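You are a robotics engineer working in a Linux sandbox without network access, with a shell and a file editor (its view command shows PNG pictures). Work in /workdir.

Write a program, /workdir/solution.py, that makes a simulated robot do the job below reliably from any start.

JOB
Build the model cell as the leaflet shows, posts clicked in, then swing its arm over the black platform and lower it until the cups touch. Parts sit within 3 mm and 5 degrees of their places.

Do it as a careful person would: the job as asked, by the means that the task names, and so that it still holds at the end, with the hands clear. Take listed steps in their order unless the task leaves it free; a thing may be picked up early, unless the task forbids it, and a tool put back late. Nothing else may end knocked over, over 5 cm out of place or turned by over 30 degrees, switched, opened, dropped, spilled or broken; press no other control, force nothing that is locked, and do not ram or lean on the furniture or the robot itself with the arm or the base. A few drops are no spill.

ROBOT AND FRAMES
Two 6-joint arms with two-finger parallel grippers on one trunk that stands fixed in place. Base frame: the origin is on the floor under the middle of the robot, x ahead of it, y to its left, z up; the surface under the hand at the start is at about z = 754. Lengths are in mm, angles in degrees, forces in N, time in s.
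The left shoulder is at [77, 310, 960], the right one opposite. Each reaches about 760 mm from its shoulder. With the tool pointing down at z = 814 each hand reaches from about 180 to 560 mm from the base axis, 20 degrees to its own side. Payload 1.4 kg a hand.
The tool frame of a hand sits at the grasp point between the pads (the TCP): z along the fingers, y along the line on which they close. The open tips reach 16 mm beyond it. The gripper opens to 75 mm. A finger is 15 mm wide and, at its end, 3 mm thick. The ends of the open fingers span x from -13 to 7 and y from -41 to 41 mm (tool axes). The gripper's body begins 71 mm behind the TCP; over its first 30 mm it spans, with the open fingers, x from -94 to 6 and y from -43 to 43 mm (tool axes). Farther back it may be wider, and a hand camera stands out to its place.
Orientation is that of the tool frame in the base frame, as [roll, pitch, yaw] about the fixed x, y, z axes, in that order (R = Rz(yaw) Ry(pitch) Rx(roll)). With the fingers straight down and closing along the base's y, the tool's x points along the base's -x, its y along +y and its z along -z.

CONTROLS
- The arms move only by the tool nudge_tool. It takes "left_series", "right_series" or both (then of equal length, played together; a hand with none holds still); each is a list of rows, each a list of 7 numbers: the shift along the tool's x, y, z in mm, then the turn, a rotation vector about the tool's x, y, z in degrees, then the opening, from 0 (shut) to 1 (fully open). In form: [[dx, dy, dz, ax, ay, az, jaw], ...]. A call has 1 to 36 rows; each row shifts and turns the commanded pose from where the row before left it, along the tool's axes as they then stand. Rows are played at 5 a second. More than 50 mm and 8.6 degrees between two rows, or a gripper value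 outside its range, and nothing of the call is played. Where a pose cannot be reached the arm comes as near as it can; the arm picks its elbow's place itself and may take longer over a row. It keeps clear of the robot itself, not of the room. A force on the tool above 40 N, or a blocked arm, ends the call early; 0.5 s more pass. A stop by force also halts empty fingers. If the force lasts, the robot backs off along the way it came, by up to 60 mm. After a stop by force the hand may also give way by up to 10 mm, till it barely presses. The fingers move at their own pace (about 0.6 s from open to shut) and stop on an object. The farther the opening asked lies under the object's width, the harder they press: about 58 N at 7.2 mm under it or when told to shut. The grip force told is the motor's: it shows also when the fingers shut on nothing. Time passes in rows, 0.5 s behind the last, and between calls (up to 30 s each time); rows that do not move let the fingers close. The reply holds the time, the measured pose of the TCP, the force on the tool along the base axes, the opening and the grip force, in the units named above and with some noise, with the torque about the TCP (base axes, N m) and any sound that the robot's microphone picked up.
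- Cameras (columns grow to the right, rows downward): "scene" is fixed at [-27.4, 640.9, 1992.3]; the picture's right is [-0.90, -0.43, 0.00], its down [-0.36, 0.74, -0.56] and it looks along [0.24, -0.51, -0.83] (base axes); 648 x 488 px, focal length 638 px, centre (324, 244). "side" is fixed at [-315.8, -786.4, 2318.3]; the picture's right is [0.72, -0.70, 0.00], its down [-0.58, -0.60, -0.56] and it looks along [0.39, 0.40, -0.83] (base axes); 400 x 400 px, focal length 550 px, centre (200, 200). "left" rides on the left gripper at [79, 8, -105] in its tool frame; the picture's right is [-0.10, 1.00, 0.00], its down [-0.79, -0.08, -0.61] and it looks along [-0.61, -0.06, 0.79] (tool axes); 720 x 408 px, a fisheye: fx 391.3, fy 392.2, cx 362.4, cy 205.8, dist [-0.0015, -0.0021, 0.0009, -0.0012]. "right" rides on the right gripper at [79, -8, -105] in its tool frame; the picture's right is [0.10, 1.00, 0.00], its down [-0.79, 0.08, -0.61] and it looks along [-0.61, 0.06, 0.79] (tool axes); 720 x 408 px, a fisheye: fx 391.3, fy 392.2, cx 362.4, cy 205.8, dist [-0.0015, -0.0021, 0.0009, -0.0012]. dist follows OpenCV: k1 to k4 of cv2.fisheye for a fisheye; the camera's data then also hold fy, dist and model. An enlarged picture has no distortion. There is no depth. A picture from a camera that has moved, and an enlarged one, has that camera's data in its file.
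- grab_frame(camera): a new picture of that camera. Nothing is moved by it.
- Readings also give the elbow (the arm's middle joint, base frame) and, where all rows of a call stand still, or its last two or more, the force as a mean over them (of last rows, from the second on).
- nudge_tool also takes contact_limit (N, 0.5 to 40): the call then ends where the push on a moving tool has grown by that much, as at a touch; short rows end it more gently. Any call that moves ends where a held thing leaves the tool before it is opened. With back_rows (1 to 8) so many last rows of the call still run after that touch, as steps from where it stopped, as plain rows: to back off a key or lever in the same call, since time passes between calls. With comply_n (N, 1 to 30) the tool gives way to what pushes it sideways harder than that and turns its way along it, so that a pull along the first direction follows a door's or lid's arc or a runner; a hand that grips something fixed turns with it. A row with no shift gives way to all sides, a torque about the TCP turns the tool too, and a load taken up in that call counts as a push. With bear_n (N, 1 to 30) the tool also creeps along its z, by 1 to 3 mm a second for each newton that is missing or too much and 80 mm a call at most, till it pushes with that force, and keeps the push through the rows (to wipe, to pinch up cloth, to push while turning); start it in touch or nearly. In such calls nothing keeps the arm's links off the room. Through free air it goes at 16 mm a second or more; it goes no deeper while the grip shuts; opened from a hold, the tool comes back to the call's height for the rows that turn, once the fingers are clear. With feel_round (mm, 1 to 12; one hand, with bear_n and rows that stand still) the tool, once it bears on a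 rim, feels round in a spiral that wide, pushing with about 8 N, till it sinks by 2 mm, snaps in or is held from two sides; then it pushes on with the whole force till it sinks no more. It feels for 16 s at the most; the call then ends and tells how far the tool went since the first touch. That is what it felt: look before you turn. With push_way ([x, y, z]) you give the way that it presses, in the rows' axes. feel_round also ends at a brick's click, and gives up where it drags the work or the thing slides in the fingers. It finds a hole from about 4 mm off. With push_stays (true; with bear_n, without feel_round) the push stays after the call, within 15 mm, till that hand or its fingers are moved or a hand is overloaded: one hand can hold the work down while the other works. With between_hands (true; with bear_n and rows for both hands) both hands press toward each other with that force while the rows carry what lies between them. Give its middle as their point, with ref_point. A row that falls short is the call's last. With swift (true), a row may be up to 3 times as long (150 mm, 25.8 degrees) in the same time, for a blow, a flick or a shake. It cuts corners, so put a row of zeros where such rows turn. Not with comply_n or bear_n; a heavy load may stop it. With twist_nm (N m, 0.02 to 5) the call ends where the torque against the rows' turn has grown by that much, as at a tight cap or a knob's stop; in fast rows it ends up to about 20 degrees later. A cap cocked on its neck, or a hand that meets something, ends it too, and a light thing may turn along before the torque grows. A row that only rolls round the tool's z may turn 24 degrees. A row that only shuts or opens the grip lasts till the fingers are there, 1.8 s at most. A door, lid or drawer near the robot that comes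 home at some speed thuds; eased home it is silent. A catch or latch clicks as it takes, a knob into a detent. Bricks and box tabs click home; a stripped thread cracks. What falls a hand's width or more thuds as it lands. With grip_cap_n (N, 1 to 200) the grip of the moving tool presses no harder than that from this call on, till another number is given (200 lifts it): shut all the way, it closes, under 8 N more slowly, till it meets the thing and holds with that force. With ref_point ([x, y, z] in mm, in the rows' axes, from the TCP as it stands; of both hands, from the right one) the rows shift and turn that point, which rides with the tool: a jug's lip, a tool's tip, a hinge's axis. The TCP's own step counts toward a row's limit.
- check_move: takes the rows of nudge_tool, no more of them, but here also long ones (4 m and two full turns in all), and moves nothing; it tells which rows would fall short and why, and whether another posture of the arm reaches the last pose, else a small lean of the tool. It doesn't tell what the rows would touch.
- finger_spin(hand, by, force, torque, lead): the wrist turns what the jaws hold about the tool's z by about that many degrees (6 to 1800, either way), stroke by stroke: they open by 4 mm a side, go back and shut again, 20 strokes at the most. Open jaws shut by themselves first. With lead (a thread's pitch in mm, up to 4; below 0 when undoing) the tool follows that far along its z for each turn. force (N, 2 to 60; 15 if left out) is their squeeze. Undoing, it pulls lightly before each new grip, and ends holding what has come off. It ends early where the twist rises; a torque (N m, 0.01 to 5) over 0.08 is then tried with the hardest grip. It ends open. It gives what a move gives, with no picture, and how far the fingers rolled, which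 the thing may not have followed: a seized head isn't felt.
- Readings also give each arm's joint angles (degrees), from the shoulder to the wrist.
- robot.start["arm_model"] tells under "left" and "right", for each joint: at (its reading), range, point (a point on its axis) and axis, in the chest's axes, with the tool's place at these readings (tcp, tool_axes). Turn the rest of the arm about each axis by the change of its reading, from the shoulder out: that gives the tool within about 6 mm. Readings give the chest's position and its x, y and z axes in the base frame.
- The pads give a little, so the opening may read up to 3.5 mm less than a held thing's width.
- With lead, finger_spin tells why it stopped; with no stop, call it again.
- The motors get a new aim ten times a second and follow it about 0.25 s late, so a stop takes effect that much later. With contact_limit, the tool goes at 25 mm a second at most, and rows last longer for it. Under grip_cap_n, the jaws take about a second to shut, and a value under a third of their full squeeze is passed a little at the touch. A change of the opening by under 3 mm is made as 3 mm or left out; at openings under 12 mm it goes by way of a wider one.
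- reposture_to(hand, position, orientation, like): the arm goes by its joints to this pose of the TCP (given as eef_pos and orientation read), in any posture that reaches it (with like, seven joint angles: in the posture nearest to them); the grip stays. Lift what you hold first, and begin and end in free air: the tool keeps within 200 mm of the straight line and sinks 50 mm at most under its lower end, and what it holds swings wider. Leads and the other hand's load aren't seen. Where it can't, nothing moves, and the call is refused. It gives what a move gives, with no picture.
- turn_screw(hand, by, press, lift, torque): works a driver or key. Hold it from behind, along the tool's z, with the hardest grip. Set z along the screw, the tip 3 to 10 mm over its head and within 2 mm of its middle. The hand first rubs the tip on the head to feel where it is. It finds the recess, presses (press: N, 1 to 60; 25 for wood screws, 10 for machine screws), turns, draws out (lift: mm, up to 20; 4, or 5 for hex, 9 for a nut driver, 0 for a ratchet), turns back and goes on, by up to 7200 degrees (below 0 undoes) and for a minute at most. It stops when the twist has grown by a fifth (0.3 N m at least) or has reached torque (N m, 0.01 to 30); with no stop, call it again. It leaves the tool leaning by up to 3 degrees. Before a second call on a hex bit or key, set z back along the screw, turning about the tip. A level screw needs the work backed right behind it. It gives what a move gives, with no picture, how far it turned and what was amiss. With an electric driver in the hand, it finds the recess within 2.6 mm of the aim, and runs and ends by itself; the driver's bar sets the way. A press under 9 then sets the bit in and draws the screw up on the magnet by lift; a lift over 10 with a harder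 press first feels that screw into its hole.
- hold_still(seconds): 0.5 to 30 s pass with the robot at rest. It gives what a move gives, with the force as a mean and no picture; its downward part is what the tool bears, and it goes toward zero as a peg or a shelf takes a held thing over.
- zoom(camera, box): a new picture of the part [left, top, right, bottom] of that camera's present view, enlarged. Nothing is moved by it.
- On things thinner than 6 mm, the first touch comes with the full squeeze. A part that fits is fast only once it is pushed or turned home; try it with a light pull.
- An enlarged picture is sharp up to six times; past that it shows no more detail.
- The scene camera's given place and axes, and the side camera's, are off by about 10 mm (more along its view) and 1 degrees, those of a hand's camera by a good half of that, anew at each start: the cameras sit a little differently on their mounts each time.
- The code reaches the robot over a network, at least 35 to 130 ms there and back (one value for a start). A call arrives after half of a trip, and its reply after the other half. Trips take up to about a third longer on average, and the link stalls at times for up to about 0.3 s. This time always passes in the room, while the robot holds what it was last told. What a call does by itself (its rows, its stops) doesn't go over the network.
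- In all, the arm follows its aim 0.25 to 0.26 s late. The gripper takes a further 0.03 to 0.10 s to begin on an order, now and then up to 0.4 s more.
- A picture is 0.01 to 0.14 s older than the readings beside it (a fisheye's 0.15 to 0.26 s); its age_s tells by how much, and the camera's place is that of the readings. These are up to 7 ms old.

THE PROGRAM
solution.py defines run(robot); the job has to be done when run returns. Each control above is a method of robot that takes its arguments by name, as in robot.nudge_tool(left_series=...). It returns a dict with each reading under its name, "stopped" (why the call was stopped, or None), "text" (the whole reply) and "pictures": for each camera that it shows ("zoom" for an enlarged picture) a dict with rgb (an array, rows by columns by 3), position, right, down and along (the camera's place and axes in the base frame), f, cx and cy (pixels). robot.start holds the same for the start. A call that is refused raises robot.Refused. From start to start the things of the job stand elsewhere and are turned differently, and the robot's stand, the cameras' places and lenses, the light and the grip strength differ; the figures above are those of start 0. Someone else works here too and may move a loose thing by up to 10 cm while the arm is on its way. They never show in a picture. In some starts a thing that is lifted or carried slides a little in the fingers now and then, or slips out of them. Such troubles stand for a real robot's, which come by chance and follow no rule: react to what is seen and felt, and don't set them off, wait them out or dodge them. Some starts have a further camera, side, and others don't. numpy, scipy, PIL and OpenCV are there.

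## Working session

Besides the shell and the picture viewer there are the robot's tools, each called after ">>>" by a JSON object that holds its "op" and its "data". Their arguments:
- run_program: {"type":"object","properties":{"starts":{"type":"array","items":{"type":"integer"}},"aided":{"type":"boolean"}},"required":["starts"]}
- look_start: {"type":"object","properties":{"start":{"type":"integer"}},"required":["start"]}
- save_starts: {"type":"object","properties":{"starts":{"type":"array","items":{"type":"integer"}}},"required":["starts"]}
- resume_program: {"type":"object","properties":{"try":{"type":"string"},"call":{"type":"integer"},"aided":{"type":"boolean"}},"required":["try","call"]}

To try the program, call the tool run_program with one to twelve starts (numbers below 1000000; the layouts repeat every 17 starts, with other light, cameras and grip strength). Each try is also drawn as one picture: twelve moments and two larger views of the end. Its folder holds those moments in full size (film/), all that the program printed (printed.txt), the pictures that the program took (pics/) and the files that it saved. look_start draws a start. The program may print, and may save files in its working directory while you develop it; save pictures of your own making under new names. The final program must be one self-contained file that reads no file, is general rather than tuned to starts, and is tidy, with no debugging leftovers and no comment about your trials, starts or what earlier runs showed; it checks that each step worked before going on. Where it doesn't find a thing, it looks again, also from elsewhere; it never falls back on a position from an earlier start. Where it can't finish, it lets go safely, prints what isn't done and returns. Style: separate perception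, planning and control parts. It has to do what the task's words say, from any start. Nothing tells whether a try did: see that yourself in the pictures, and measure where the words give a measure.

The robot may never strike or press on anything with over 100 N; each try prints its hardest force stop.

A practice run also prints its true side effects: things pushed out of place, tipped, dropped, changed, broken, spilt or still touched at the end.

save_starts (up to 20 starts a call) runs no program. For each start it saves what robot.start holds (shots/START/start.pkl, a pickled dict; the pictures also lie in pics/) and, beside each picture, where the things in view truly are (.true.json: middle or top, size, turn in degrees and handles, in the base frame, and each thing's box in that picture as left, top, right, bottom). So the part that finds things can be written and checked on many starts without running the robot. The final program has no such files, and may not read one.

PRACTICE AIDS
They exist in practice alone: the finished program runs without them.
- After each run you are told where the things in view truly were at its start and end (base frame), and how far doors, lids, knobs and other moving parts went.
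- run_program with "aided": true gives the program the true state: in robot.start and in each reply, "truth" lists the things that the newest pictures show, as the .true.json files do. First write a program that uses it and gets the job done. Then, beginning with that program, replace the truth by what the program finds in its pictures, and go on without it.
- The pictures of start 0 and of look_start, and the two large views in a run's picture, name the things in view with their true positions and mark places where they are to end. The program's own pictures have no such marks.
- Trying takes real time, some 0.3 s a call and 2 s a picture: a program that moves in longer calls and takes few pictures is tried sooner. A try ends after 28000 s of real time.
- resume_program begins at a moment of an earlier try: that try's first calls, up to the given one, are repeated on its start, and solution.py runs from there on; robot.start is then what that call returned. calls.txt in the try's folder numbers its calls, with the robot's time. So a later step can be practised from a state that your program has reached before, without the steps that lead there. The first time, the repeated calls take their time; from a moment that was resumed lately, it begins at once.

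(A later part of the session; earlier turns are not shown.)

```bash
cd /workdir; cat src/e_kinematics.py src/f_planning.py
```

```text
# ---------------------------------------------------------------------------------------------
# The arms: kinematics, and their calibration from pictures of the plate
# ---------------------------------------------------------------------------------------------

Posture = namedtuple("Posture", "tool axes points")


class Chain:
    """An arm's six joints in the robot's base frame, with angles in radians."""

    def __init__(self, model, chest):
        joints = [k for k, (low, high) in enumerate(model["range"]) if high > low]
        self.home = np.array(model["at"])[joints] * DEG
        self.limits = np.array(model["range"])[joints].T * DEG
        self.axes = unit(np.array(model["axis"], float)[joints])
        self.points = np.array(model["point"])[joints] + chest
        u, _, vt = np.linalg.svd(np.array(model["tool_axes"]).T)
        self.tool = frame(np.array(model["tcp"]) + chest, u @ vt)

    def posture(self, angles):
        rotation, shift, axes, points = np.eye(3), np.zeros(3), [], []
        for axis, point, angle in zip(self.axes, self.points, angles - self.home):
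            axes.append(rotation @ axis)
            points.append(rotation @ point + shift)
            rotation = rotation @ turn(axis * angle)
            shift = points[-1] - rotation @ point
        return Posture(frame(shift, rotation) @ self.tool, np.array(axes), np.array(points))

    def solve(self, tool, near):
        """The angles, found from a posture near them, that give this tool pose, or None."""
        angles = np.array(near, float)
        scale = vec(200, 200, 200, 1, 1, 1)
        for _ in range(25):
            posture = self.posture(angles)
            miss = step_between(posture.tool, tool) * scale
            if norm(miss) < 0.01:
                return angles
            slopes = joint_slopes(posture.axes, posture.points, posture.tool[:3, 3]) * scale[:, None]
            step = np.linalg.solve(slopes.T @ slopes + 4 * np.eye(6), slopes.T @ miss)
            angles = np.clip(angles + step * min(1, 0.5 / norm(step)), self.limits[0] - 0.2, self.limits[1] + 0.2)
        return None


def joint_slopes(axes, points, origin):
    """How a frame at the origin turns and shifts for each joint's turn, 6 by 6."""
    return np.vstack([axes.T, np.cross(axes, origin - points).T])


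class Calibration:
    """Tells where the tool truly is in the cell's frame, from the angles that the motors read.

    Its values are the pose of the arm's foot, each joint's zero, the sag of three joints under the
    arm's weight, and a last correction of the tool.
    """

    SIGMAS = np.r_[[0.8 * DEG] * 3, [15] * 3, [2.5 * DEG] * 6, [0.3 * DEG] * 3, [0.3 * DEG] * 3, [0.7] * 3]
    PLAY = np.diag(np.r_[[0.12 * DEG] * 3, [0.6] * 3] ** 2)

    def __init__(self, chain, base, mount):
        self.chain, self.first_base, self.mount = chain, base, mount
        self.values = np.zeros(len(self.SIGMAS))
        self.covariance = np.diag(self.SIGMAS ** 2)
        self.sightings = []

    @property
    def base(self):
        foot = frame(self.chain.points[0])
        return nudged(self.first_base @ foot, self.values[:6]) @ inverse(foot)

    def loads(self, angles):
        """The torques of the arm's weight on the shoulder, the elbow and the wrist, in N m."""
        tool, axes, points = self.chain.posture(angles)
        middles = np.array([points[1:3].mean(0), points[2:4].mean(0), carry(tool, (-40, 0, -140))])
        moments = np.cross(middles[None] - points[1:4, None], -UP) * vec(0.012, 0.010, 0.015)[:, None]
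        return np.sum(axes[1:4] * np.sum(moments * np.triu(np.ones((3, 3)))[..., None], 1), 1)

    def bend(self, angles):
        return self.values[6:12] + np.r_[0, self.values[12:15] * self.loads(angles), 0, 0]

    def posture(self, angles):
        """The true posture in the cell's frame."""
        tool, axes, points = self.chain.posture(angles + self.bend(angles))
        base = self.base
        return Posture(base @ tool @ nudged(np.eye(4), self.values[15:]), axes @ base[:3, :3].T, carry(base, points))

    def solve(self, tool, near):
        """The angles that the motors read when the tool truly has this pose, or None."""
        true = self.chain.solve(inverse(self.base) @ tool @ inverse(nudged(np.eye(4), self.values[15:])), near)
        return None if true is None else true - self.bend(true - self.bend(true))

    def camera(self, angles):
        """The camera's pose, and its slopes with respect to the values."""
        tool, axes, points = self.posture(angles)
        pose = tool @ self.mount
        joints = joint_slopes(axes, points, pose[:3, 3])
        foot, hand = (np.hstack([joint_slopes(rotation.T, origin, pose[:3, 3]), np.vstack([np.zeros((3, 3)), rotation])])
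                      for rotation, origin in ((np.eye(3), points[0]), (tool[:3, :3], tool[:3, 3])))
        return pose, np.hstack([foot, joints, joints[:, 1:4] * self.loads(angles), hand])

    def expected_camera(self, angles):
        """The camera's pose and its covariance."""
        pose, slopes = self.camera(angles)
        return pose, slopes @ self.covariance @ slopes.T + self.PLAY

    def learn(self, angles, camera, information):
        """Takes in a camera pose that was seen; it replaces an earlier one from much the same posture."""
        weight = np.linalg.solve(np.eye(6) + information @ self.PLAY, information)
        self.sightings = [s for s in self.sightings if np.abs(s[0] - angles).max() > 3 * DEG] + [(angles, camera, weight)]
        for _ in range(3 if len(self.sightings) < 4 else 1):
            normal, pull = np.diag(self.SIGMAS ** -2), -self.values / self.SIGMAS ** 2
            for at, seen, weight in self.sightings:
                pose, slopes = self.camera(at)
                normal += slopes.T @ weight @ slopes
                pull += slopes.T @ weight @ step_between(pose, seen)
            self.covariance = np.linalg.inv(normal)
            self.values = self.values + self.covariance @ pull


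# ---------------------------------------------------------------------------------------------
# Planning: hand poses, and free ways between them
# ---------------------------------------------------------------------------------------------

TRAVEL_MARGIN = 28.0
JOINT_MARGIN = 3 * DEG
LEAST_ELBOW = 30 * DEG  # short of this the arm is nearly stretched out
HOVER = 80.0
MODEL_OPENING = 46.0
MARKS = np.array([(0, 0, 60), (90, 0, -110), (-44, 0, -230)], float)


def grip_on(kind, lean):
    """The tool's pose in the axes of a part that it holds with this lean."""
    depth = kind.depth - 5.5 * abs(np.sin(lean * DEG))
    tip = vec(-depth * np.tan((24 - lean) * DEG), 0, kind.hold - depth)
    return hand_pose(tip, 0, lean) @ frame((0, 0, -FINGER_TIP[0][2]))


def backed_off(tool, distance):
    """The tool drawn back between straight up and its own axis, so that its camera sees where it was."""
    return shifted(tool, distance * unit(UP - tool[:3, 2]))


def looking_at(point, heading, lean, distance):
    """A tool pose whose camera sees the point above the fingertips."""
    return hand_pose(point, heading, lean) @ frame(-distance * vec(-0.45, 0, 0.89) - vec(79, 0, -105))


def link_spheres(posture):
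    """The wrist's motors, the forearm and the elbow."""
    _, _, elbow, wrist, motor, _ = posture.points
    ahead = unit(wrist - elbow)
    above = np.cross(ahead, posture.axes[2])
    spheres = [(*motor + 15 * unit(motor - posture.points[5] + posture.tool[:3, 2] * 35), 45), (*wrist, 42), (*elbow, 60)]
    return np.array(spheres + [(*elbow + k * (wrist - elbow) + 55 * (1 - k) * above, 42) for k in (0.25, 0.5, 0.75)])


class Planner:
    """Judges postures of one arm among fixed solids: with its hand as it is, or empty and opened to a width."""

    def __init__(self, arm, solids, width=None):
        self.calibration = arm.calibration
        self.things, self.ground = Obstacles(solids), Obstacles(GROUND)
        self.spheres = hand_spheres(width or max(arm.width, arm.opening))
        if arm.load and not width:
            held = arm.load.kind.spheres
            self.spheres = np.vstack([self.spheres, np.c_[carry(arm.load.pose, held[:, :3]), held[:, 3]]])
        self.limits = arm.chain.limits + [[JOINT_MARGIN], [-JOINT_MARGIN]]
        self.limits[0, 2] = LEAST_ELBOW

    def reach(self, tool, near=None):
        """The joint angles for a tool pose, or None."""
        if near is None:
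            chain = self.calibration.chain
            bearing = heading_of(carry(inverse(self.calibration.base), tool[:3, 3]) - chain.points[0])
            near = vec(bearing * chain.axes[0, 2], 35, 80, 55, 90, 0) * DEG
        angles = self.calibration.solve(tool, near)
        return angles if angles is not None and np.all((angles > self.limits[0]) & (angles < self.limits[1])) else None

    def clearance(self, angles, working=False):
        """The least gap between the arm and anything else; at work, fingertips and load may come near the ground."""
        posture = self.calibration.posture(angles)
        hand = np.c_[carry(posture.tool, self.spheres[:, :3]), self.spheres[:, 3]]
        upper_arm = Obstacles([rod(posture.points[0] - 60 * UP, posture.points[2], 48)])
        return min(self.things.gap(np.vstack([hand, link_spheres(posture)])), upper_arm.gap(hand),
                   self.ground.gap(hand[self.spheres[:, 2] < -30] if working else hand))

    def room(self, tools):
        """The least clearance at work in a row of tool poses, or None if one is out of reach."""
        angles, gaps = None, []
        for tool in tools:
            angles = self.reach(tool, angles)
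            if angles is None:
                return None
            gaps.append(self.clearance(angles, working=True))
        return min(gaps)

    def sees(self, tool, points):
        """The share of these points that the camera has in view."""
        camera = tool @ self.calibration.mount
        _, down, along = carry(inverse(camera), points).T
        return np.mean((abs(down) < 0.53 * along) & ~self.things.hide(points, camera[:3, 3]))

    def marks(self, angles):
        return carry(self.calibration.posture(angles).tool, MARKS)

    def route(self, start, goal):
        """Postures that lead from start to goal; near these two the way may be as tight as they are."""
        ends = [(self.marks(angles), self.clearance(angles)) for angles in (start, goal)]

        def spare(angles):
            marks = self.marks(angles)
            allowed = [gap - 2 + 0.2 * np.linalg.norm(marks - at, axis=1).max() for at, gap in ends]
            return self.clearance(angles) - min(TRAVEL_MARGIN, *allowed)

        def free(a, b):
            length = 1.3 * np.linalg.norm(self.marks(a) - self.marks(b), axis=1).max() + 1
            done = 0
            while done < length:
                gap = spare(a + (b - a) * done / length)
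                if gap < 0:
                    return False
                done += max(gap, 8)
            return True

        nodes, verdicts, random = [start, goal], {}, np.random.default_rng(0)
        for scatter in (0.3, 0.5, 0.8, 1.0, 1.0, 1.3, 1.3):
            marks = np.array([self.marks(angles) for angles in nodes])
            lengths = np.linalg.norm(marks[:, None] - marks, axis=-1).mean(-1) + 40
            while True:
                for (a, b), passable in verdicts.items():
                    if not passable:
                        lengths[a, b] = lengths[b, a] = 0
                distances, before = dijkstra(lengths, indices=1, return_predecessors=True)
                if np.isinf(distances[0]) or len(verdicts) > 12 * len(nodes):
                    break
                way = [0]
                while way[-1] != 1:
                    way.append(before[way[-1]])
                for a, b in zip(way, way[1:]):
                    if (a, b) not in verdicts:
                        verdicts[a, b] = free(nodes[a], nodes[b])
                    if not verdicts[a, b]:
                        break
                else:
                    return [nodes[k] for k in way]
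            for share in np.clip(random.uniform(-0.3, 1.3, 90), 0, 1):
                noise = scatter * random.normal(0, vec(16, 16, 20, 18, 12, 20) * DEG)
                angles = np.clip(start + share * (goal - start) + noise, *self.limits)
                if spare(angles) > 4:
                    nodes.append(angles)
        raise Trouble("no free way for the hand")


Choice = namedtuple("Choice", "score pose")
Transfer = namedtuple("Transfer", "score arm lean grip pose")
Handhold = namedtuple("Handhold", "score arm point grip end")


def best_turn(arm, planner, kind, pose, grip, way, watched):
    """Of the poses that a part's symmetry allows, the one with the most room on a way and the best sight at its start."""
    choices = []
    for angle in np.arange(0, 360, kind.period):
        part = pose @ upright((0, 0, 0), angle)
        tools = way(part @ grip)
        turned = abs(wrap(heading_of(np.cross(tools[0][:3, 1], UP)) - heading_of(pose[:3, 3] - arm.foot)))
        room = planner.room(tools) if turned < 118 else None
        if room is not None and room > 2:
            sight = planner.sees(tools[0], carry(part, watched))
            choices.append(Choice(30 * np.log(min(room, 30)) - turned / 10 + 80 * sight ** 2, part))
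    return max(choices, key=lambda choice: choice.score, default=None)


def post_approach(outward):
    return 30 * UP + 16 * outward


def plan_put(arm, planner, kind, grip, goal, approach):
    return best_turn(arm, planner, kind, goal, grip, lambda tool: [
        tool, shifted(tool, approach), shifted(tool, kind.lift * UP)], kind.spheres[:, :3])


def tipping(tool, grip):
    """Tool poses that tip a cheese on its rim so far that it falls flat."""
    way = 1 if grip[0, 2] > np.sin(15 * DEG) else -1
    return [tool @ inverse(grip) @ frame(5 * UP, turn(SIDEWAYS * way * angle * DEG)) @ grip for angle in (0, 25, 52)]


def plan_pick(arm, planner, thing, grip):
    def way(tool):
        after = tipping(tool, grip) if thing.kind is ROLLED_CHEESE else []
        return [backed_off(tool, HOVER), backed_off(tool, HOVER / 2), tool, shifted(tool, thing.kind.lift * UP), *after]

    return best_turn(arm, planner, thing.kind, thing.pose, grip, way, thing.kind.spheres[:, :3])


def plan_transfer(bench, thing, goal, approach):
    """Chooses the arm and the grip that suit both taking a part and, unless it is toppled, putting it at the goal."""
    kind, plans = thing.kind, []
    for arm in bench.arms:
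        planner = Planner(arm, bench.standing(thing), kind.opening)
        for heading, lean in kind.grips:
            grip = upright((0, 0, 0), heading) @ grip_on(kind, lean)
            put = plan_put(arm, planner, kind, grip, goal, approach) if kind is akin(kind)[0] else Choice(0, None)
            pick = put and plan_pick(arm, planner, thing, grip)
            if pick:
                plans.append(Transfer(pick.score + put.score - abs(lean - 5) * 0.7, arm, lean, grip, pick.pose))
    return max(plans, key=lambda plan: plan.score, default=None)


def plan_uprighting(bench, arm):
    """Tool poses in which a post that is held crosswise stands on the table while the hand turns up about its cap."""
    planner = Planner(arm, bench.solids(arm), POST.width)
    cap, down = carry(arm.load.pose, POST.hold * UP), -arm.load.pose[:3, 2]
    leans = np.linspace(np.arctan2(down[0], down[2]) / DEG, 5, 9)
    plans = []
    for x, y, aside in product(range(260, 600, 40), range(-420, 421, 60), (0, 35, -35)):
        foot = carry(bench.chest, (x, y, 0)) * (1, 1, 0) + TABLE_Z * UP
        post = upright(foot + PEG_LENGTH * UP, heading_of(foot - arm.foot) + aside)
        gap = planner.things.gap(np.c_[carry(post, POST.spheres[:, :3]), POST.spheres[:, 3]])
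        if gap > 30 and ground_under(foot + ring(30, 0, 8)).max() < 0 and norm(foot - arm.foot) < 620:
            tools = [post @ hand_pose(POST.hold * UP, 0, lean) @ frame(-cap) for lean in leans]
            room = planner.room([shifted(tools[0], 25 * UP), *tools[::2]]) or 0
            if room > 10:
                plans.append((min(room, 35) - norm(foot - arm.tool[:3, 3]) / 30 - abs(aside) / 10, post, tools))
    if not plans:
        raise Trouble("there is no room to stand a post up")
    return max(plans, key=lambda plan: plan[0])[1:]


def drawn_back(tool, distance):
    return tool @ frame((0, 0, -distance))


def plan_handhold(bench, goal):
    """Chooses the grip on the model's forearm that takes it farthest towards a setting, or None."""
    settings = np.linspace(bench.setting, goal, 8)
    beyond = 8 * unit(goal - bench.setting)
    plans = []
    for arm in bench.arms:
        planners = [Planner(arm, bench.standing(model=model_solids(s)[:-1]), MODEL_OPENING) for s in settings]
        for along, heading, lean, roll in product((55, 75, 95), (0, 180), range(-30, 61, 15), (0, 25, -25, 50, -50)):
            point = ELBOW + along * FOREARM
            grip = frame(point, turn(FOREARM * roll * DEG)) @ drawn_back(hand_pose((0, 0, 0), heading, lean), 4)
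            rooms = []
            for planner, setting in zip(planners, settings):
                tool = model_pose(setting) @ grip
                room = planner.room([tool, drawn_back(tool, HOVER / 2), drawn_back(tool, HOVER)])
                if (room or 0) < 4 or planner.reach(model_pose(setting + beyond) @ grip) is None:
                    break
                rooms.append(room)
            if len(rooms) > 1:
                score = 40 * len(rooms) + 20 * np.log(min(*rooms, 15)) + along / 4 - abs(roll) / 5
                plans.append(Handhold(score, arm, point, grip, settings[len(rooms) - 1]))
    return max(plans, key=lambda plan: plan.score, default=None)
```

```bash
cd /workdir; cat src/g_control.py src/h_job.py
```

```text
# ---------------------------------------------------------------------------------------------
# Control: one arm with its gripper and camera
# ---------------------------------------------------------------------------------------------

MOST_LEAD = 7.0
MOST_PUSH = 37.0
STIFFNESS = 1000 * vec(80, 80, 75, 9, 9, 9)  # of the joints, in N mm a radian


class Halted(Trouble):
    """A move that the robot stopped early."""


@dataclass
class Load:
    """A held part, with its pose in the tool's axes."""
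    kind: Kind
    pose: np.ndarray


class Arm:
    """An arm with soft joints: it comes to rest some millimetres from its aim, which corrections make up for."""

    def __init__(self, robot, side, base, view):
        self.robot, self.side = robot, side
        self.chest = frame(robot.start["chest position"])
        self.chain = Chain(robot.start["arm_model"][side], self.chest[:3, 3])
        self.told_mount = inverse(self.chain.tool) @ view.told_pose
        mount = find_mount(view, self.told_mount)
        self.calibration = Calibration(self.chain, base, self.told_mount if mount is None else mount)
        self.angles, self.aim = self.chain.home, self.chain.tool
        self.opening, self.width = JAW_SPAN, robot.start[side + "_grip_width"]
        self.load = None
        self.clicked = False
        self.reply = robot.start

    @property
    def posture(self):
        return self.calibration.posture(self.angles)

    @property
    def tool(self):
        return self.posture.tool

    @property
    def aimed(self):
        """The true pose that the present command stands for."""
        return self.calibration.posture(self.chain.solve(self.aim, self.angles)).tool

    @property
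    def holding(self):
        return self.load is not None and self.opening == 0 and self.width > self.load.kind.width - 6

    @property
    def reading(self):
        return self.chain.posture(self.angles).tool

    @property
    def astray(self):
        """Whether the arm is farther from its command than it comes to rest, as after a stop, which resets the command."""
        miss = step_between(self.aim, self.reading)
        return norm(miss[3:]) > 6.5 or norm(miss[:3]) > 1.1 * DEG

    @property
    def foot(self):
        return self.posture.points[0]

    @property
    def force(self):
        return self.calibration.base[:3, :3] @ self.reply[self.side + "_force"]

    def read(self, pose):
        """Sets the joint angles by the tool's pose, which is read more finely than they are."""
        coarse = np.delete(self.reply[self.side + "_joint angles"], 2) * DEG
        fine = self.chain.solve(pose, coarse)
        self.angles = coarse if fine is None else fine

    def play(self, aims, rest=2, **options):
        """Commands these poses, one a row; returns whether they were all played."""
        aims = [self.aim, *aims]
        steps = [inverse(a) @ b for a, b in zip(aims, aims[1:])] + [np.eye(4)] * rest
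        rows = [[*step[:3, 3].tolist(), *(turn_vector(step[:3, :3]) / DEG).tolist(), self.opening / JAW_SPAN] for step in steps]
        self.aim = aims[-1]
        for first in range(0, len(rows), 36):
            self.reply = self.robot.nudge_tool(**{self.side + "_series": rows[first:first + 36]}, **options)
            turned = Rotation.from_euler("xyz", self.reply[self.side + "_orientation"], degrees=True)
            self.read(frame(self.reply[self.side + "_eef_pos"], turned.as_matrix()))
            self.width = self.reply[self.side + "_grip_width"]
            self.clicked |= bool(re.search(r"^heard.*(snap|click)", self.reply["text"], re.MULTILINE))
            if self.reply["stopped"] or "out of reach" in self.reply["text"]:
                self.aim = self.reading
                return False
        return True

    def go(self, aims, rest=2):
        if not self.play(aims, rest):
            raise Halted(f"the {self.side} arm did not get through its move")

    def follow(self, route):
        """Travels through a list of postures."""
        aims = [self.aim]
        for a, b in zip(route, route[1:]):
            count = len(poses_between(aims[-1], self.chain.posture(b).tool, 30, 6.5))
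            for angles in np.linspace(a, b, count + 1)[1:]:
                aims += poses_between(aims[-1], self.chain.posture(angles).tool, 45, 8)
            aims.append(aims[-1])
        self.go(aims[1:], rest=1)
        if self.astray:
            self.go([], rest=4)
        if self.astray:
            self.aim = self.reading

    def aim_for(self, tool):
        """What the readings are when the tool truly has this pose."""
        angles = self.calibration.solve(tool, self.angles)
        if angles is None:
            raise Trouble("a pose is out of reach")
        return self.chain.posture(angles).tool

    def move(self, *tools, step=15):
        """Goes on straight lines through true tool poses."""
        aims = [self.aim]
        for tool in tools:
            aims += poses_between(aims[-1], self.aim_for(tool), step, 4)
        self.go(aims[1:])

    def correct(self, tool):
        """Shifts the command by what the arm falls short of a near pose, but never far beyond that pose."""
        wanted = self.aim_for(tool)
        lead = self.aim[:3, 3] - self.reading[:3, 3]
        aim = shifted(wanted, lead * min(1, MOST_LEAD / (norm(lead) + 1e-9)))
        self.go(poses_between(self.aim, aim, max(norm(step_between(self.aim, aim)[3:]) / 2.9, 0.5), 4))

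    def settle(self, tool, tolerance, rounds=4):
        """Corrects until the tool is within the tolerance (in x, y and z) of a pose; returns whether it is."""
        for left in range(rounds, -1, -1):
            if norm((self.tool[:3, 3] - tool[:3, 3]) / tolerance) < 1:
                return True
            if left:
                self.correct(tool)
        return False

    def push(self, force, *tools):
        """Commands what the soft joints need in order to press straight down with a force while the tool has these poses."""
        aims, angles = [self.aim], self.angles
        for tool in tools:
            angles = self.chain.solve(self.aim_for(tool), angles)
            pose, axes, points = self.chain.posture(angles)
            bent = angles - force * UP @ joint_slopes(axes, points, pose[:3, 3])[3:] / STIFFNESS
            aims += poses_between(aims[-1], self.chain.posture(bent).tool, 8, 3)
        self.go(aims[1:])

    def press(self):
        """Pushes down, harder step by step, until something clicks or slides, and eases off."""
        start = self.tool
        with suppress(Halted):
            for count, force in enumerate(np.arange(7, 50, 3.5)):
                height = self.tool[2, 3]
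                self.push(force, shifted(start, (height - start[2, 3]) * UP))
                if self.clicked or height - self.tool[2, 3] > (3.5 if count else 8) or self.force[2] > MOST_PUSH:
                    break
        self.push(0, shifted(start, (self.tool[2, 3] - start[2, 3]) * UP))

    def shut(self):
        self.opening = 0.0
        self.play([], rest=1)

    def release(self, opening):
        """Opens the fingers, at first only a little so that the hand comes to rest close to what it held."""
        for self.opening in sorted({min(self.width + 8, opening), opening}):
            self.play([], rest=1)
        self.load = None

    def look(self, solids):
        """A picture from the hand's camera, placed by the plate where that shows."""
        return self.place_view(View(self.robot.grab_frame(camera=self.side)["pictures"][self.side]), solids)

    def place_view(self, view, solids):
        self.read(view.told_pose @ inverse(self.told_mount))
        hide_hand(view, self.calibration.mount, self.width)
        if self.load:
            solids = solids + placed_at(self.tool @ self.load.pose, [self.load.kind.solid])
        fit = locate_camera(view, *self.calibration.expected_camera(self.angles), Obstacles(solids))
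        if fit:
            self.calibration.learn(self.angles, view.pose, fit.information)
        return view


# ---------------------------------------------------------------------------------------------
# Control: looking about
# ---------------------------------------------------------------------------------------------

PLATE_TOP = 754.0


class Lookout:
    """Takes the cameras where they are needed, and keeps the record of the bench true."""

    def __init__(self, robot):
        self.robot = robot
        self.bench = Bench()
        self.arms = self.bench.arms
        self.fixed = {}

    def find_cell(self):
        """Finds the plate, which defines the cell's frame, and places the fixed cameras by it."""
        views = {name: View(picture) for name, picture in self.robot.start["pictures"].items()}
        for view in views.values():
            view.pose = shifted(view.told_pose, -PLATE_TOP * UP)
        plates = spot_plate(list(views.values()), Floor((450, 0), 450, 650, 8), np.arange(0, 360, 4))
        if not plates:
            raise Trouble("the red plate is not in view")
        base = inverse(shifted(plates[0], PLATE_TOP * UP))
        obstacles = Obstacles(model_solids(self.bench.setting))
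        for name in views.keys() - {"left", "right"}:
            view = views[name]
            if locate_camera(view, base @ view.told_pose, np.diag(np.r_[[1.5 * DEG] * 3, [25] * 3] ** 2), obstacles):
                self.fixed[name] = view.pose
        for side in ("left", "right"):
            self.arms.append(Arm(self.robot, side, base, views[side]))
            self.arms[-1].place_view(views[side], self.bench.solids(self.arms[-1]))

    def fixed_views(self):
        """New pictures from the fixed cameras, without the parts that the robot covers."""
        views = [View(self.robot.grab_frame(camera=name)["pictures"][name]) for name in self.fixed]
        for view, pose in zip(views, self.fixed.values()):
            view.pose = pose
            for solid in self.bench.robot_solids():
                view.hide(hull_points(solid._replace(radius=0.8 * solid.radius)))
        return views

    def travel(self, arm, tool):
        planner = Planner(arm, self.bench.solids(arm))
        goal = planner.reach(tool)
        if goal is None:
            raise Trouble("a pose is out of reach")
        arm.follow(planner.route(arm.angles, goal))

    def look(self, arm):
        return arm.look(self.bench.solids(arm))

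    def look_at(self, arm, point, turned=0, distance=300, margin=35):
        """Takes the hand to where it sees the point, about this far turned from the arm's line; None if it cannot."""
        planner = Planner(arm, self.bench.solids(arm))
        heading = heading_of(point - arm.foot) + turned
        options = sorted(product((0, 20, -20, 45, -45), (5, 20, -10, 35), (0, 50, -50, 100)),
                         key=lambda option: abs(option[0]) + abs(option[1] - 5) + abs(option[2]) / 3)
        for aside, lean, farther in options:
            tool = looking_at(point, heading + aside, lean, distance + farther)
            if (planner.room([tool]) or 0) > margin:
                self.travel(arm, tool)
                return self.look(arm)
        return None

    def park(self, arm):
        """Folds the arm back to its own side."""
        outward = np.sign(arm.chain.points[0, 1])
        place = arm.chain.points[0] + 270 * level(45 * outward) + vec(0, 0, 40)
        tool = arm.calibration.base @ hand_pose(place, 35 * outward, 10)
        if norm(tool[:3, 3] - arm.tool[:3, 3]) > 25:
            self.travel(arm, tool)

    def get_bearings(self):
        """Calibrates both arms by looks at the plate, and takes stock of the table."""
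        self.find_cell()
        views = self.fixed_views()
        self.bench.fixtures = [leaflet_solid(pose) for pose in spot_leaflet(views, Floor((200, 0), 330, 600))]
        self.bench.take_stock(views)
        views = []
        for arm in reversed(self.arms):
            side = np.sign(arm.foot[1] - np.mean([other.foot[1] for other in self.arms]))
            for y, turned, distance in ((100, 0, 340), (120, 35, 280), (110, -35, 280), (250, -15 * side, 340)):
                views.append(self.look_at(arm, vec(-60, side * y, 0), turned, distance))
            if len(arm.calibration.sightings) < 3:
                raise Trouble(f"the {arm.side} hand's camera does not find the plate")
            self.park(arm)
        views = [view for view in views if view]
        self.see_model(views)
        views += self.fixed_views()
        self.bench.things = []
        self.bench.fixtures = [leaflet_solid(pose) for pose in spot_leaflet(views, Floor((200, 0), 330, 600))]
        self.bench.take_stock(views)
        self.bench.fixtures += [placed_at(post.pose, [RACK])[0] for post in self.bench.loose(POST)]

    def make_way(self, arm):
        for other in self.arms:
            if other is not arm:
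                self.park(other)

    def views_of(self, point, distance, turns):
        """Pictures of a point from the nearer hand, taken from several sides."""
        for arm in sorted(self.arms, key=lambda arm: norm(arm.foot - point)):
            self.make_way(arm)
            views = [view for view in (self.look_at(arm, point, turned, distance) for turned in turns) if view]
            if views:
                return arm, views
        raise Trouble("no hand can look at a place")

    def search(self, kind):
        """The loose parts of a kind, however they rest; where none is known, it looks again and then from elsewhere."""
        kinds = akin(kind)
        if not self.bench.loose(*kinds):
            self.bench.take_stock(self.fixed_views())
        for turned, arm in product((0, 40), self.arms):
            if not self.bench.loose(*kinds):
                self.bench.mistaken.clear()
                self.make_way(arm)
            for bearing, distance in product((-70, -25, 20, 60), (280, 480)):
                if self.bench.loose(*kinds):
                    return self.bench.loose(*kinds)
                point = arm.foot * (1, 1, 0) + distance * level(-bearing * np.sign(arm.chain.points[0, 1]))
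                view = self.look_at(arm, point, turned)
                self.bench.take_stock([view] if view else [])
        raise Trouble(f"no {kind.name} is to be seen")

    def sight(self, arm, thing, views=None, wide=False):
        """Measures a resting part, by default in a new picture; False if it is not there."""
        views = views or [self.look(arm)]
        others = [carry(other.pose, CHEESE.corners) for other in self.bench.things if other.kind is CHEESE and other is not thing]
        found = measure_resting([view.without(others) for view in views], thing,
                                Obstacles(self.bench.solids(arm, thing) + GROUND), wide)
        if found:
            thing.kind, thing.pose = found.kind, found.pose
        if wide:
            self.bench.take_stock(views)
        return bool(found) and thing in self.bench.things

    def see_tool(self, view, arm):
        return view.pose @ inverse(arm.calibration.mount)

    def see_load(self, arm):
        """Measures the held part in a new picture and returns its pose in the cell."""
        load, view = arm.load, self.look(arm)
        if load.kind is not PLATFORM:
            view.hidden[:] = 0
        for hole in HOLES if load.kind is POST else ():
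            view.hide(hole + ring(HOLE_RADIUS + 1, 0))
        tool = self.see_tool(view, arm)
        pose = measure_held(view, load.kind, tool @ load.pose, Obstacles(self.bench.solids(arm) + GROUND))
        if pose is None or not arm.holding:
            raise Trouble(f"the {load.kind.name} is not in the hand")
        load.pose = inverse(tool) @ pose
        return pose

    def see_model(self, views):
        """Measures the model arm's setting, searching its whole range where it is not as expected."""
        everywhere = [vec(*setting) for setting in product(range(-20, 90, 10), range(0, 45, 10))]
        for guesses, sigma in (([self.bench.setting], 3), (everywhere, 6)):
            setting = measure_model(views, guesses, sigma)
            if setting is not None:
                self.bench.setting = setting
                return
        raise Trouble("the model arm is not to be seen")
```

```bash
cd /workdir; cat src/i_handling.py src/j_job.py
```

```text
# ---------------------------------------------------------------------------------------------
# Control: handling the parts and the model arm
# ---------------------------------------------------------------------------------------------


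class Handler(Lookout):
    def __init__(self, robot):
        super().__init__(robot)
        self.vacated = []

    def pick(self, thing, plan):
        """Takes a part from where it lies; False if it was not where it was thought to be."""
        arm, kind, grip = plan.arm, thing.kind, plan.grip

        def grasp(back=0):
            turned = heading_of((inverse(thing.pose) @ plan.pose)[:, 0])
            return backed_off(thing.pose @ upright((0, 0, 0), turned - wrap(turned, kind.period)) @ grip, back)

        self.make_way(arm)
        arm.opening = kind.opening
        self.travel(arm, grasp(HOVER))
        if not self.sight(arm, thing, wide=True):
            self.bench.dismiss(thing)
            return False
        planner = Planner(arm, self.bench.solids(arm, thing))
        miss = step_between(arm.tool, grasp(HOVER))
        if thing.kind is not kind or norm(miss[3:]) > 50 or norm(miss[:3]) > 25 * DEG or (planner.room([grasp()]) or 0) < 2:
            return False
        arm.move(grasp(HOVER), grasp(42))
        before = thing.place
        if not self.sight(arm, thing) or norm(thing.place - before) > 6:
            arm.move(backed_off(arm.tool, 40))
            return False
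        arm.move(grasp(25), grasp(8), grasp(3), grasp())
        arm.settle(grasp(), 1.5)
        arm.shut()
        if abs(arm.width - kind.width + 1.5) > 5:
            self.let_go(arm, kind)
            return False
        if kind is ROLLED_CHEESE:
            arm.move(*tipping(grasp(), grip))
            self.let_go(arm, kind)
            thing.kind, thing.pose = CHEESE, frame(thing.place - (CHEESE_RADIUS - CHEESE_HEIGHT / 2) * UP)
            return False
        self.bench.things.remove(thing)
        self.vacated.append(thing)
        arm.load = Load(kind, shifted(inverse(grip), carry(inverse(arm.tool), grasp()[:3, 3]) * (1, 0, 1)))
        arm.move(shifted(arm.tool, kind.lift * UP), step=10)
        if kind is LYING_POST:
            arm.load = Load(POST, arm.load.pose @ LYING)
            self.stand_up(arm)
        self.see_load(arm)
        return True

    def stand_up(self, arm):
        """Turns a post that is held crosswise between the pads, with its peg pressed on the table."""
        post, tools = plan_uprighting(self.bench, arm)
        self.travel(arm, shifted(tools[0], 25 * UP))
        arm.move(tools[0], step=5)
        arm.push(9, *tools)
        arm.push(0, arm.tool)
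        arm.load.pose = inverse(tools[-1]) @ post
        arm.move(shifted(arm.tool, POST.lift * UP), step=10)

    def fetch(self, find, goal, approach):
        """Picks up the nearest of the parts that find() gives, in a grip that suits the goal; returns the arm."""
        for _ in range(8):
            things = sorted(find(), key=lambda thing: (akin(thing.kind).index(thing.kind), norm(thing.place - goal[:3, 3])))
            plans = ((thing, plan_transfer(self.bench, thing, goal, approach)) for thing in things)
            thing, plan = next((pair for pair in plans if pair[1]), (None, None))
            if not plan:
                self.bench.dismiss(*things)
            elif self.pick(thing, plan):
                return plan.arm
        raise Trouble("no part for the next step could be picked up")

    def bring(self, arm, goal, approach, hover):
        """Carries the held part by way of one offset from the goal to another; returns the goal as it is turned."""
        kind = arm.load.kind
        put = plan_put(arm, Planner(arm, self.bench.solids(arm), kind.opening), kind, inverse(arm.load.pose), goal, approach)
        if not put:
            raise Trouble(f"the {kind.name} cannot be put down as it is held")
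        self.travel(arm, shifted(put.pose, approach) @ inverse(arm.load.pose))
        tool = shifted(put.pose, hover) @ inverse(self.see_load(arm)) @ arm.tool
        arm.move(nudged(tool, 0.2 * step_between(tool, arm.tool)), tool, step=6)
        arm.settle(tool, 3, rounds=1)
        return put.pose

    def sink(self, arm, see, goal, rock, done):
        """Sets what is seen down lightly, each time nearer to a goal just under its place, until it is done."""
        seen, clear = see(arm), 0.0
        for _ in range(16):
            miss, aimed = step_between(seen, goal), arm.aimed
            low = nudged(seen, miss * (0.7, 0.7, 0.7, 0.55, 0.55, 0)) @ inverse(seen) @ aimed
            low[2, 3] = arm.tool[2, 3] + miss[5]
            down = [shifted(low, height * UP) for height in (11, 8, 5.5, 3.5, 1.5, 0)]
            around = [shifted(low, rock * level(heading)) for heading in (0, 180, 90, 270) if rock]
            arm.move(shifted(aimed, clear * UP), *down, *around, low)
            seen, clear = see(arm), 7.0
            if done(seen[:3, 3]):
                return seen
        raise Trouble("a part does not go into its place")

    def set_down(self, arm, goal, tolerance):
        """Sets the held part on a flat place, within a tolerance; returns the part."""
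        goal = self.bring(arm, goal, 25 * UP, 10 * UP)
        seen = self.sink(arm, self.see_load, shifted(goal, -2 * UP), 0,
                         lambda place: norm((place - goal[:3, 3])[:2]) < tolerance)
        return self.leave(arm, shifted(goal, (seen - goal)[:3, 3] * (1, 1, 0)))

    def set_in_hole(self, arm, hole, outward):
        """Brings the held post to a hole from the side that is free, and lets its peg sink in."""
        goal = self.bring(arm, frame(hole), post_approach(outward), 17 * UP + 3.5 * outward)
        self.sink(arm, self.see_load, shifted(goal, 3 * UP), 3.5, lambda place: place[2] < 7)

    def let_go(self, arm, kind):
        arm.release(kind.opening)
        arm.move(shifted(arm.tool, min(kind.lift, 50) * UP))

    def leave(self, arm, pose):
        """Lets go of the held part at this pose, and returns it."""
        thing = Thing(arm.load.kind, pose)
        self.bench.things.append(thing)
        self.let_go(arm, thing.kind)
        return thing

    def free_places(self, kind):
        """Poses off the plate from which such parts were taken, and where nothing stands now."""
        return [old.pose for old in reversed(self.vacated) if old.kind is kind and ground_under(old.place) < 0
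                and all(norm((old.place - thing.place)[:2]) > kind.width for thing in self.bench.things)]

    def put_back(self, arm):
        """Returns the held part to a free place, or else lowers it until it touches."""
        kind = arm.load.kind
        for pose in self.free_places(kind):
            with suppress(Trouble):
                if kind is not POST:
                    return self.set_down(arm, pose, 8)
                self.set_in_hole(arm, pose[:3, 3], 0 * UP)
                return self.leave(arm, pose)
            if not arm.holding:
                return None
        arm.play(poses_between(arm.aim, shifted(arm.aim, -200 * UP), 5, 4), contact_limit=6)
        return self.let_go(arm, kind)

    def press_cap(self, post):
        """Presses a post that stands in its hole with the shut fingertips; returns whether it clicked."""
        plan = plan_transfer(self.bench, post, post.pose, 30 * UP)
        if not plan:
            raise Trouble("a post cannot be reached")
        arm, cap = plan.arm, shifted(plan.pose, (POST_HEIGHT + 1.5) * UP)
        tip = inverse(hand_pose((0, 0, 0), 0, plan.lean) @ frame((np.clip(0.4 * plan.lean, -4, 4), 0, -FINGER_TIP[0][2])))
        self.make_way(arm)
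        arm.opening, arm.clicked = 0.0, False
        self.travel(arm, shifted(cap, 20 * UP) @ inverse(tip))
        self.sink(arm, lambda arm: self.see_tool(self.look(arm), arm) @ tip, shifted(cap, -4 * UP), 0,
                  lambda place: norm((place - cap[:3, 3])[:2]) < 1.3)
        arm.press()
        arm.move(shifted(arm.tool, 8 * UP), shifted(arm.tool, 25 * UP))
        return arm.clicked

    def steer(self, plan, joint):
        """Turns the gripped model arm to the plan's end; the command leads by as much as its friction takes."""
        arm, bench = plan.arm, self.bench
        pose = model_pose(bench.setting)
        grip, held = inverse(pose) @ arm.aimed, carry(inverse(arm.tool) @ pose, plan.point)
        way, command = np.sign(plan.end - bench.setting)[joint], bench.setting
        for _ in range(20):
            left = plan.end - bench.setting
            if left[joint] * way < 0.4 or norm(command - bench.setting) > 25:
                break
            step = np.clip(0.7 * left, -12, 12)
            step[joint] = way * max(way * step[joint], 0.7)
            arm.move(*(model_pose(s) @ grip for s in np.linspace(command, command + step, 6)[1:]))
            command = command + step
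            bench.setting = model_setting(plan.point, carry(arm.tool, held))

    def bear_down(self, arm):
        """Lowers the gripped model arm until it yields no more; returns whether it came to rest on something."""
        for _ in range(4):
            before = arm.tool
            arm.move(shifted(arm.aimed, -5 * UP), step=2)
            if before[2, 3] - arm.tool[2, 3] < 1.2:
                return True
        return False

    def turn_model(self, joint, goal):
        """Grips the model's forearm, takes it towards a setting and lets go; returns whether its cups were felt to land."""
        plan = plan_handhold(self.bench, goal)
        if not plan:
            raise Trouble("the model arm cannot be gripped")
        arm = plan.arm

        def grasp(back=0):
            return drawn_back(model_pose(self.bench.setting) @ plan.grip, back)

        self.make_way(arm)
        arm.opening = MODEL_OPENING
        self.travel(arm, grasp(HOVER))
        self.see_model([self.look(arm)])
        arm.move(grasp(40), grasp(10), grasp(3), grasp())
        arm.settle(grasp(), 2)
        arm.shut()
        self.steer(plan, joint)
        landed = joint == RISE and self.bench.setting[RISE] < 3 and self.bear_down(arm)
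        arm.push(2 * landed, arm.tool)
        arm.release(MODEL_OPENING)
        arm.move(grasp(20), grasp(HOVER))
        self.see_model(self.views_of(carry(model_pose(self.bench.setting), WRIST), 250, [0])[1])
        return landed


# ---------------------------------------------------------------------------------------------
# The job
# ---------------------------------------------------------------------------------------------

MOST_MISHAPS = 12
CHEESE_TOLERANCE = 1.8


class Job(Handler):
    """The leaflet's steps. Each does one piece of its work if any is left, and returns whether it is complete."""

    def __init__(self, robot):
        super().__init__(robot)
        self.stack_checked = False
        self.landed = False

    def check_stack(self):
        """Looks at the stack from two sides; a cheese that is out of place counts as loose, with those above it."""
        arm, views = self.views_of(DISC + 40 * UP, 260, (-40, 40))
        sound = True
        for cheese in sorted(self.bench.built(CHEESE), key=lambda thing: thing.place[2]):
            if not self.sight(arm, cheese, views):
                self.bench.things.remove(cheese)
                sound = False
            cheese.built = sound = sound and norm((cheese.place - DISC)[:2]) < 2.6
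        self.bench.take_stock(views)
        self.stack_checked = True

    def stack_cheeses(self):
        def strays():
            near = [cheese for cheese in self.bench.loose(*akin(CHEESE)) if norm((cheese.place - DISC)[:2]) < 62]
            return sorted(near, key=lambda cheese: -cheese.place[2])

        layer = len(self.bench.built(CHEESE))
        if layer == KIT[akin(CHEESE)]:
            if self.stack_checked:
                return True
            self.check_stack()
        elif len(strays()) > 1:
            for aside in self.free_places(CHEESE)[:1]:
                self.set_down(self.fetch(lambda: strays()[:1], aside, 25 * UP), aside, 8)
        else:
            goal = frame(DISC + (layer + 0.5) * CHEESE_HEIGHT * UP)
            arm = self.fetch(lambda: strays() or self.search(CHEESE), goal, 25 * UP)
            self.stack_checked = False
            cheese = self.set_down(arm, goal, 1.0)
            cheese.built = self.sight(arm, cheese) and norm((cheese.place - goal[:3, 3]) / (1, 1, 3)) < CHEESE_TOLERANCE
        return False

    def fit_posts(self):
        for hole in HOLES:
            post = next((thing for thing in self.bench.things if thing.kind is POST and norm(thing.place - hole) < 6), None)
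            if post is None:
                outward = unit(hole - DISC)
                arm = self.fetch(lambda: self.search(POST), frame(hole), post_approach(outward))
                arm.clicked = False
                self.set_in_hole(arm, hole, outward)
                if not arm.clicked:
                    arm.press()
                self.leave(arm, frame(hole)).built = arm.clicked
                return False
            if not post.built:
                post.built = self.press_cap(post)
                if not post.built:
                    raise Trouble("a post does not click in")
        return True

    def seat_platform(self):
        if not self.bench.built(PLATFORM):
            seat = upright(NEST + PLATFORM_SIZE[2] / 2 * UP, NEST_HEADING + 90)
            arm = self.fetch(lambda: self.search(PLATFORM), seat, 30 * UP)
            seat = self.bring(arm, seat, 30 * UP, 15 * UP)
            self.sink(arm, self.see_load, shifted(seat, -3 * UP), 3.5, lambda place: place[2] < seat[2, 3] + 2.5)
            arm.move(arm.tool)
            platform = self.leave(arm, seat)
            seen = self.sight(arm, platform)
            miss = step_between(platform.pose, seat)
            platform.built = seen and norm(miss[3:]) < 2.5 and norm(miss[:3]) < 3 * DEG
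        return bool(self.bench.built(PLATFORM))

    def swing_arm(self):
        swing, rise = self.bench.setting
        if abs(swing) > 1.8:
            self.turn_model(SWING, vec(0, rise))
            self.landed = False
        return abs(self.bench.setting[SWING]) <= 1.8

    def lower_arm(self):
        if not self.landed or self.bench.setting[RISE] > 1.2:
            self.landed = self.turn_model(RISE, vec(0, min(0.5, self.bench.setting[RISE] - 1)))
            return False
        return True

    def free_hands(self):
        """Puts down what is still held; returns the places over which something was lost."""
        lost = []
        for arm in self.arms:
            if arm.holding:
                self.put_back(arm)
            if arm.load:
                lost.append(arm.tool[:3, 3] * (1, 1, 0))
                arm.load = None
            if 3 < arm.width and arm.opening == 0:
                arm.release(min(arm.width + 24, JAW_SPAN))
        return lost

    def recover(self):
        """Frees the hands after a mishap and finds out what it has changed."""
        for place in self.free_hands():
            self.bench.take_stock(self.views_of(place, 320, (-30, 30))[1])
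        if self.bench.built(CHEESE) and len(self.bench.built(POST)) < len(HOLES):
            self.check_stack()
        for arm in self.arms:
            self.park(arm)
        self.bench.take_stock(self.fixed_views())


def run(robot):
    job = Job(robot)
    steps = [("stack the cheeses", job.stack_cheeses), ("click the posts in", job.fit_posts),
             ("seat the platform", job.seat_platform), ("swing the arm", job.swing_arm), ("lower the arm", job.lower_arm)]
    left, mishaps = steps, []
    try:
        job.get_bearings()
        for _ in range(50):
            try:
                left = next((steps[k:] for k, (_, step) in enumerate(steps) if not step()), [])
            except (Trouble, robot.Refused) as mishap:
                mishaps.append(mishap)
                if len(mishaps) > MOST_MISHAPS:
                    raise
                with suppress(Trouble):
                    job.recover()
            if not left:
                break
    except (Trouble, robot.Refused) as mishap:
        print("Stopped:", mishap)
    with suppress(Trouble, robot.Refused):
        job.free_hands()
    for arm in job.arms:
        with suppress(Trouble, robot.Refused):
            job.park(arm)
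    print("Not done: " + ", ".join(name for name, _ in left) if left else "The cell is built and its arm is lowered.")
```

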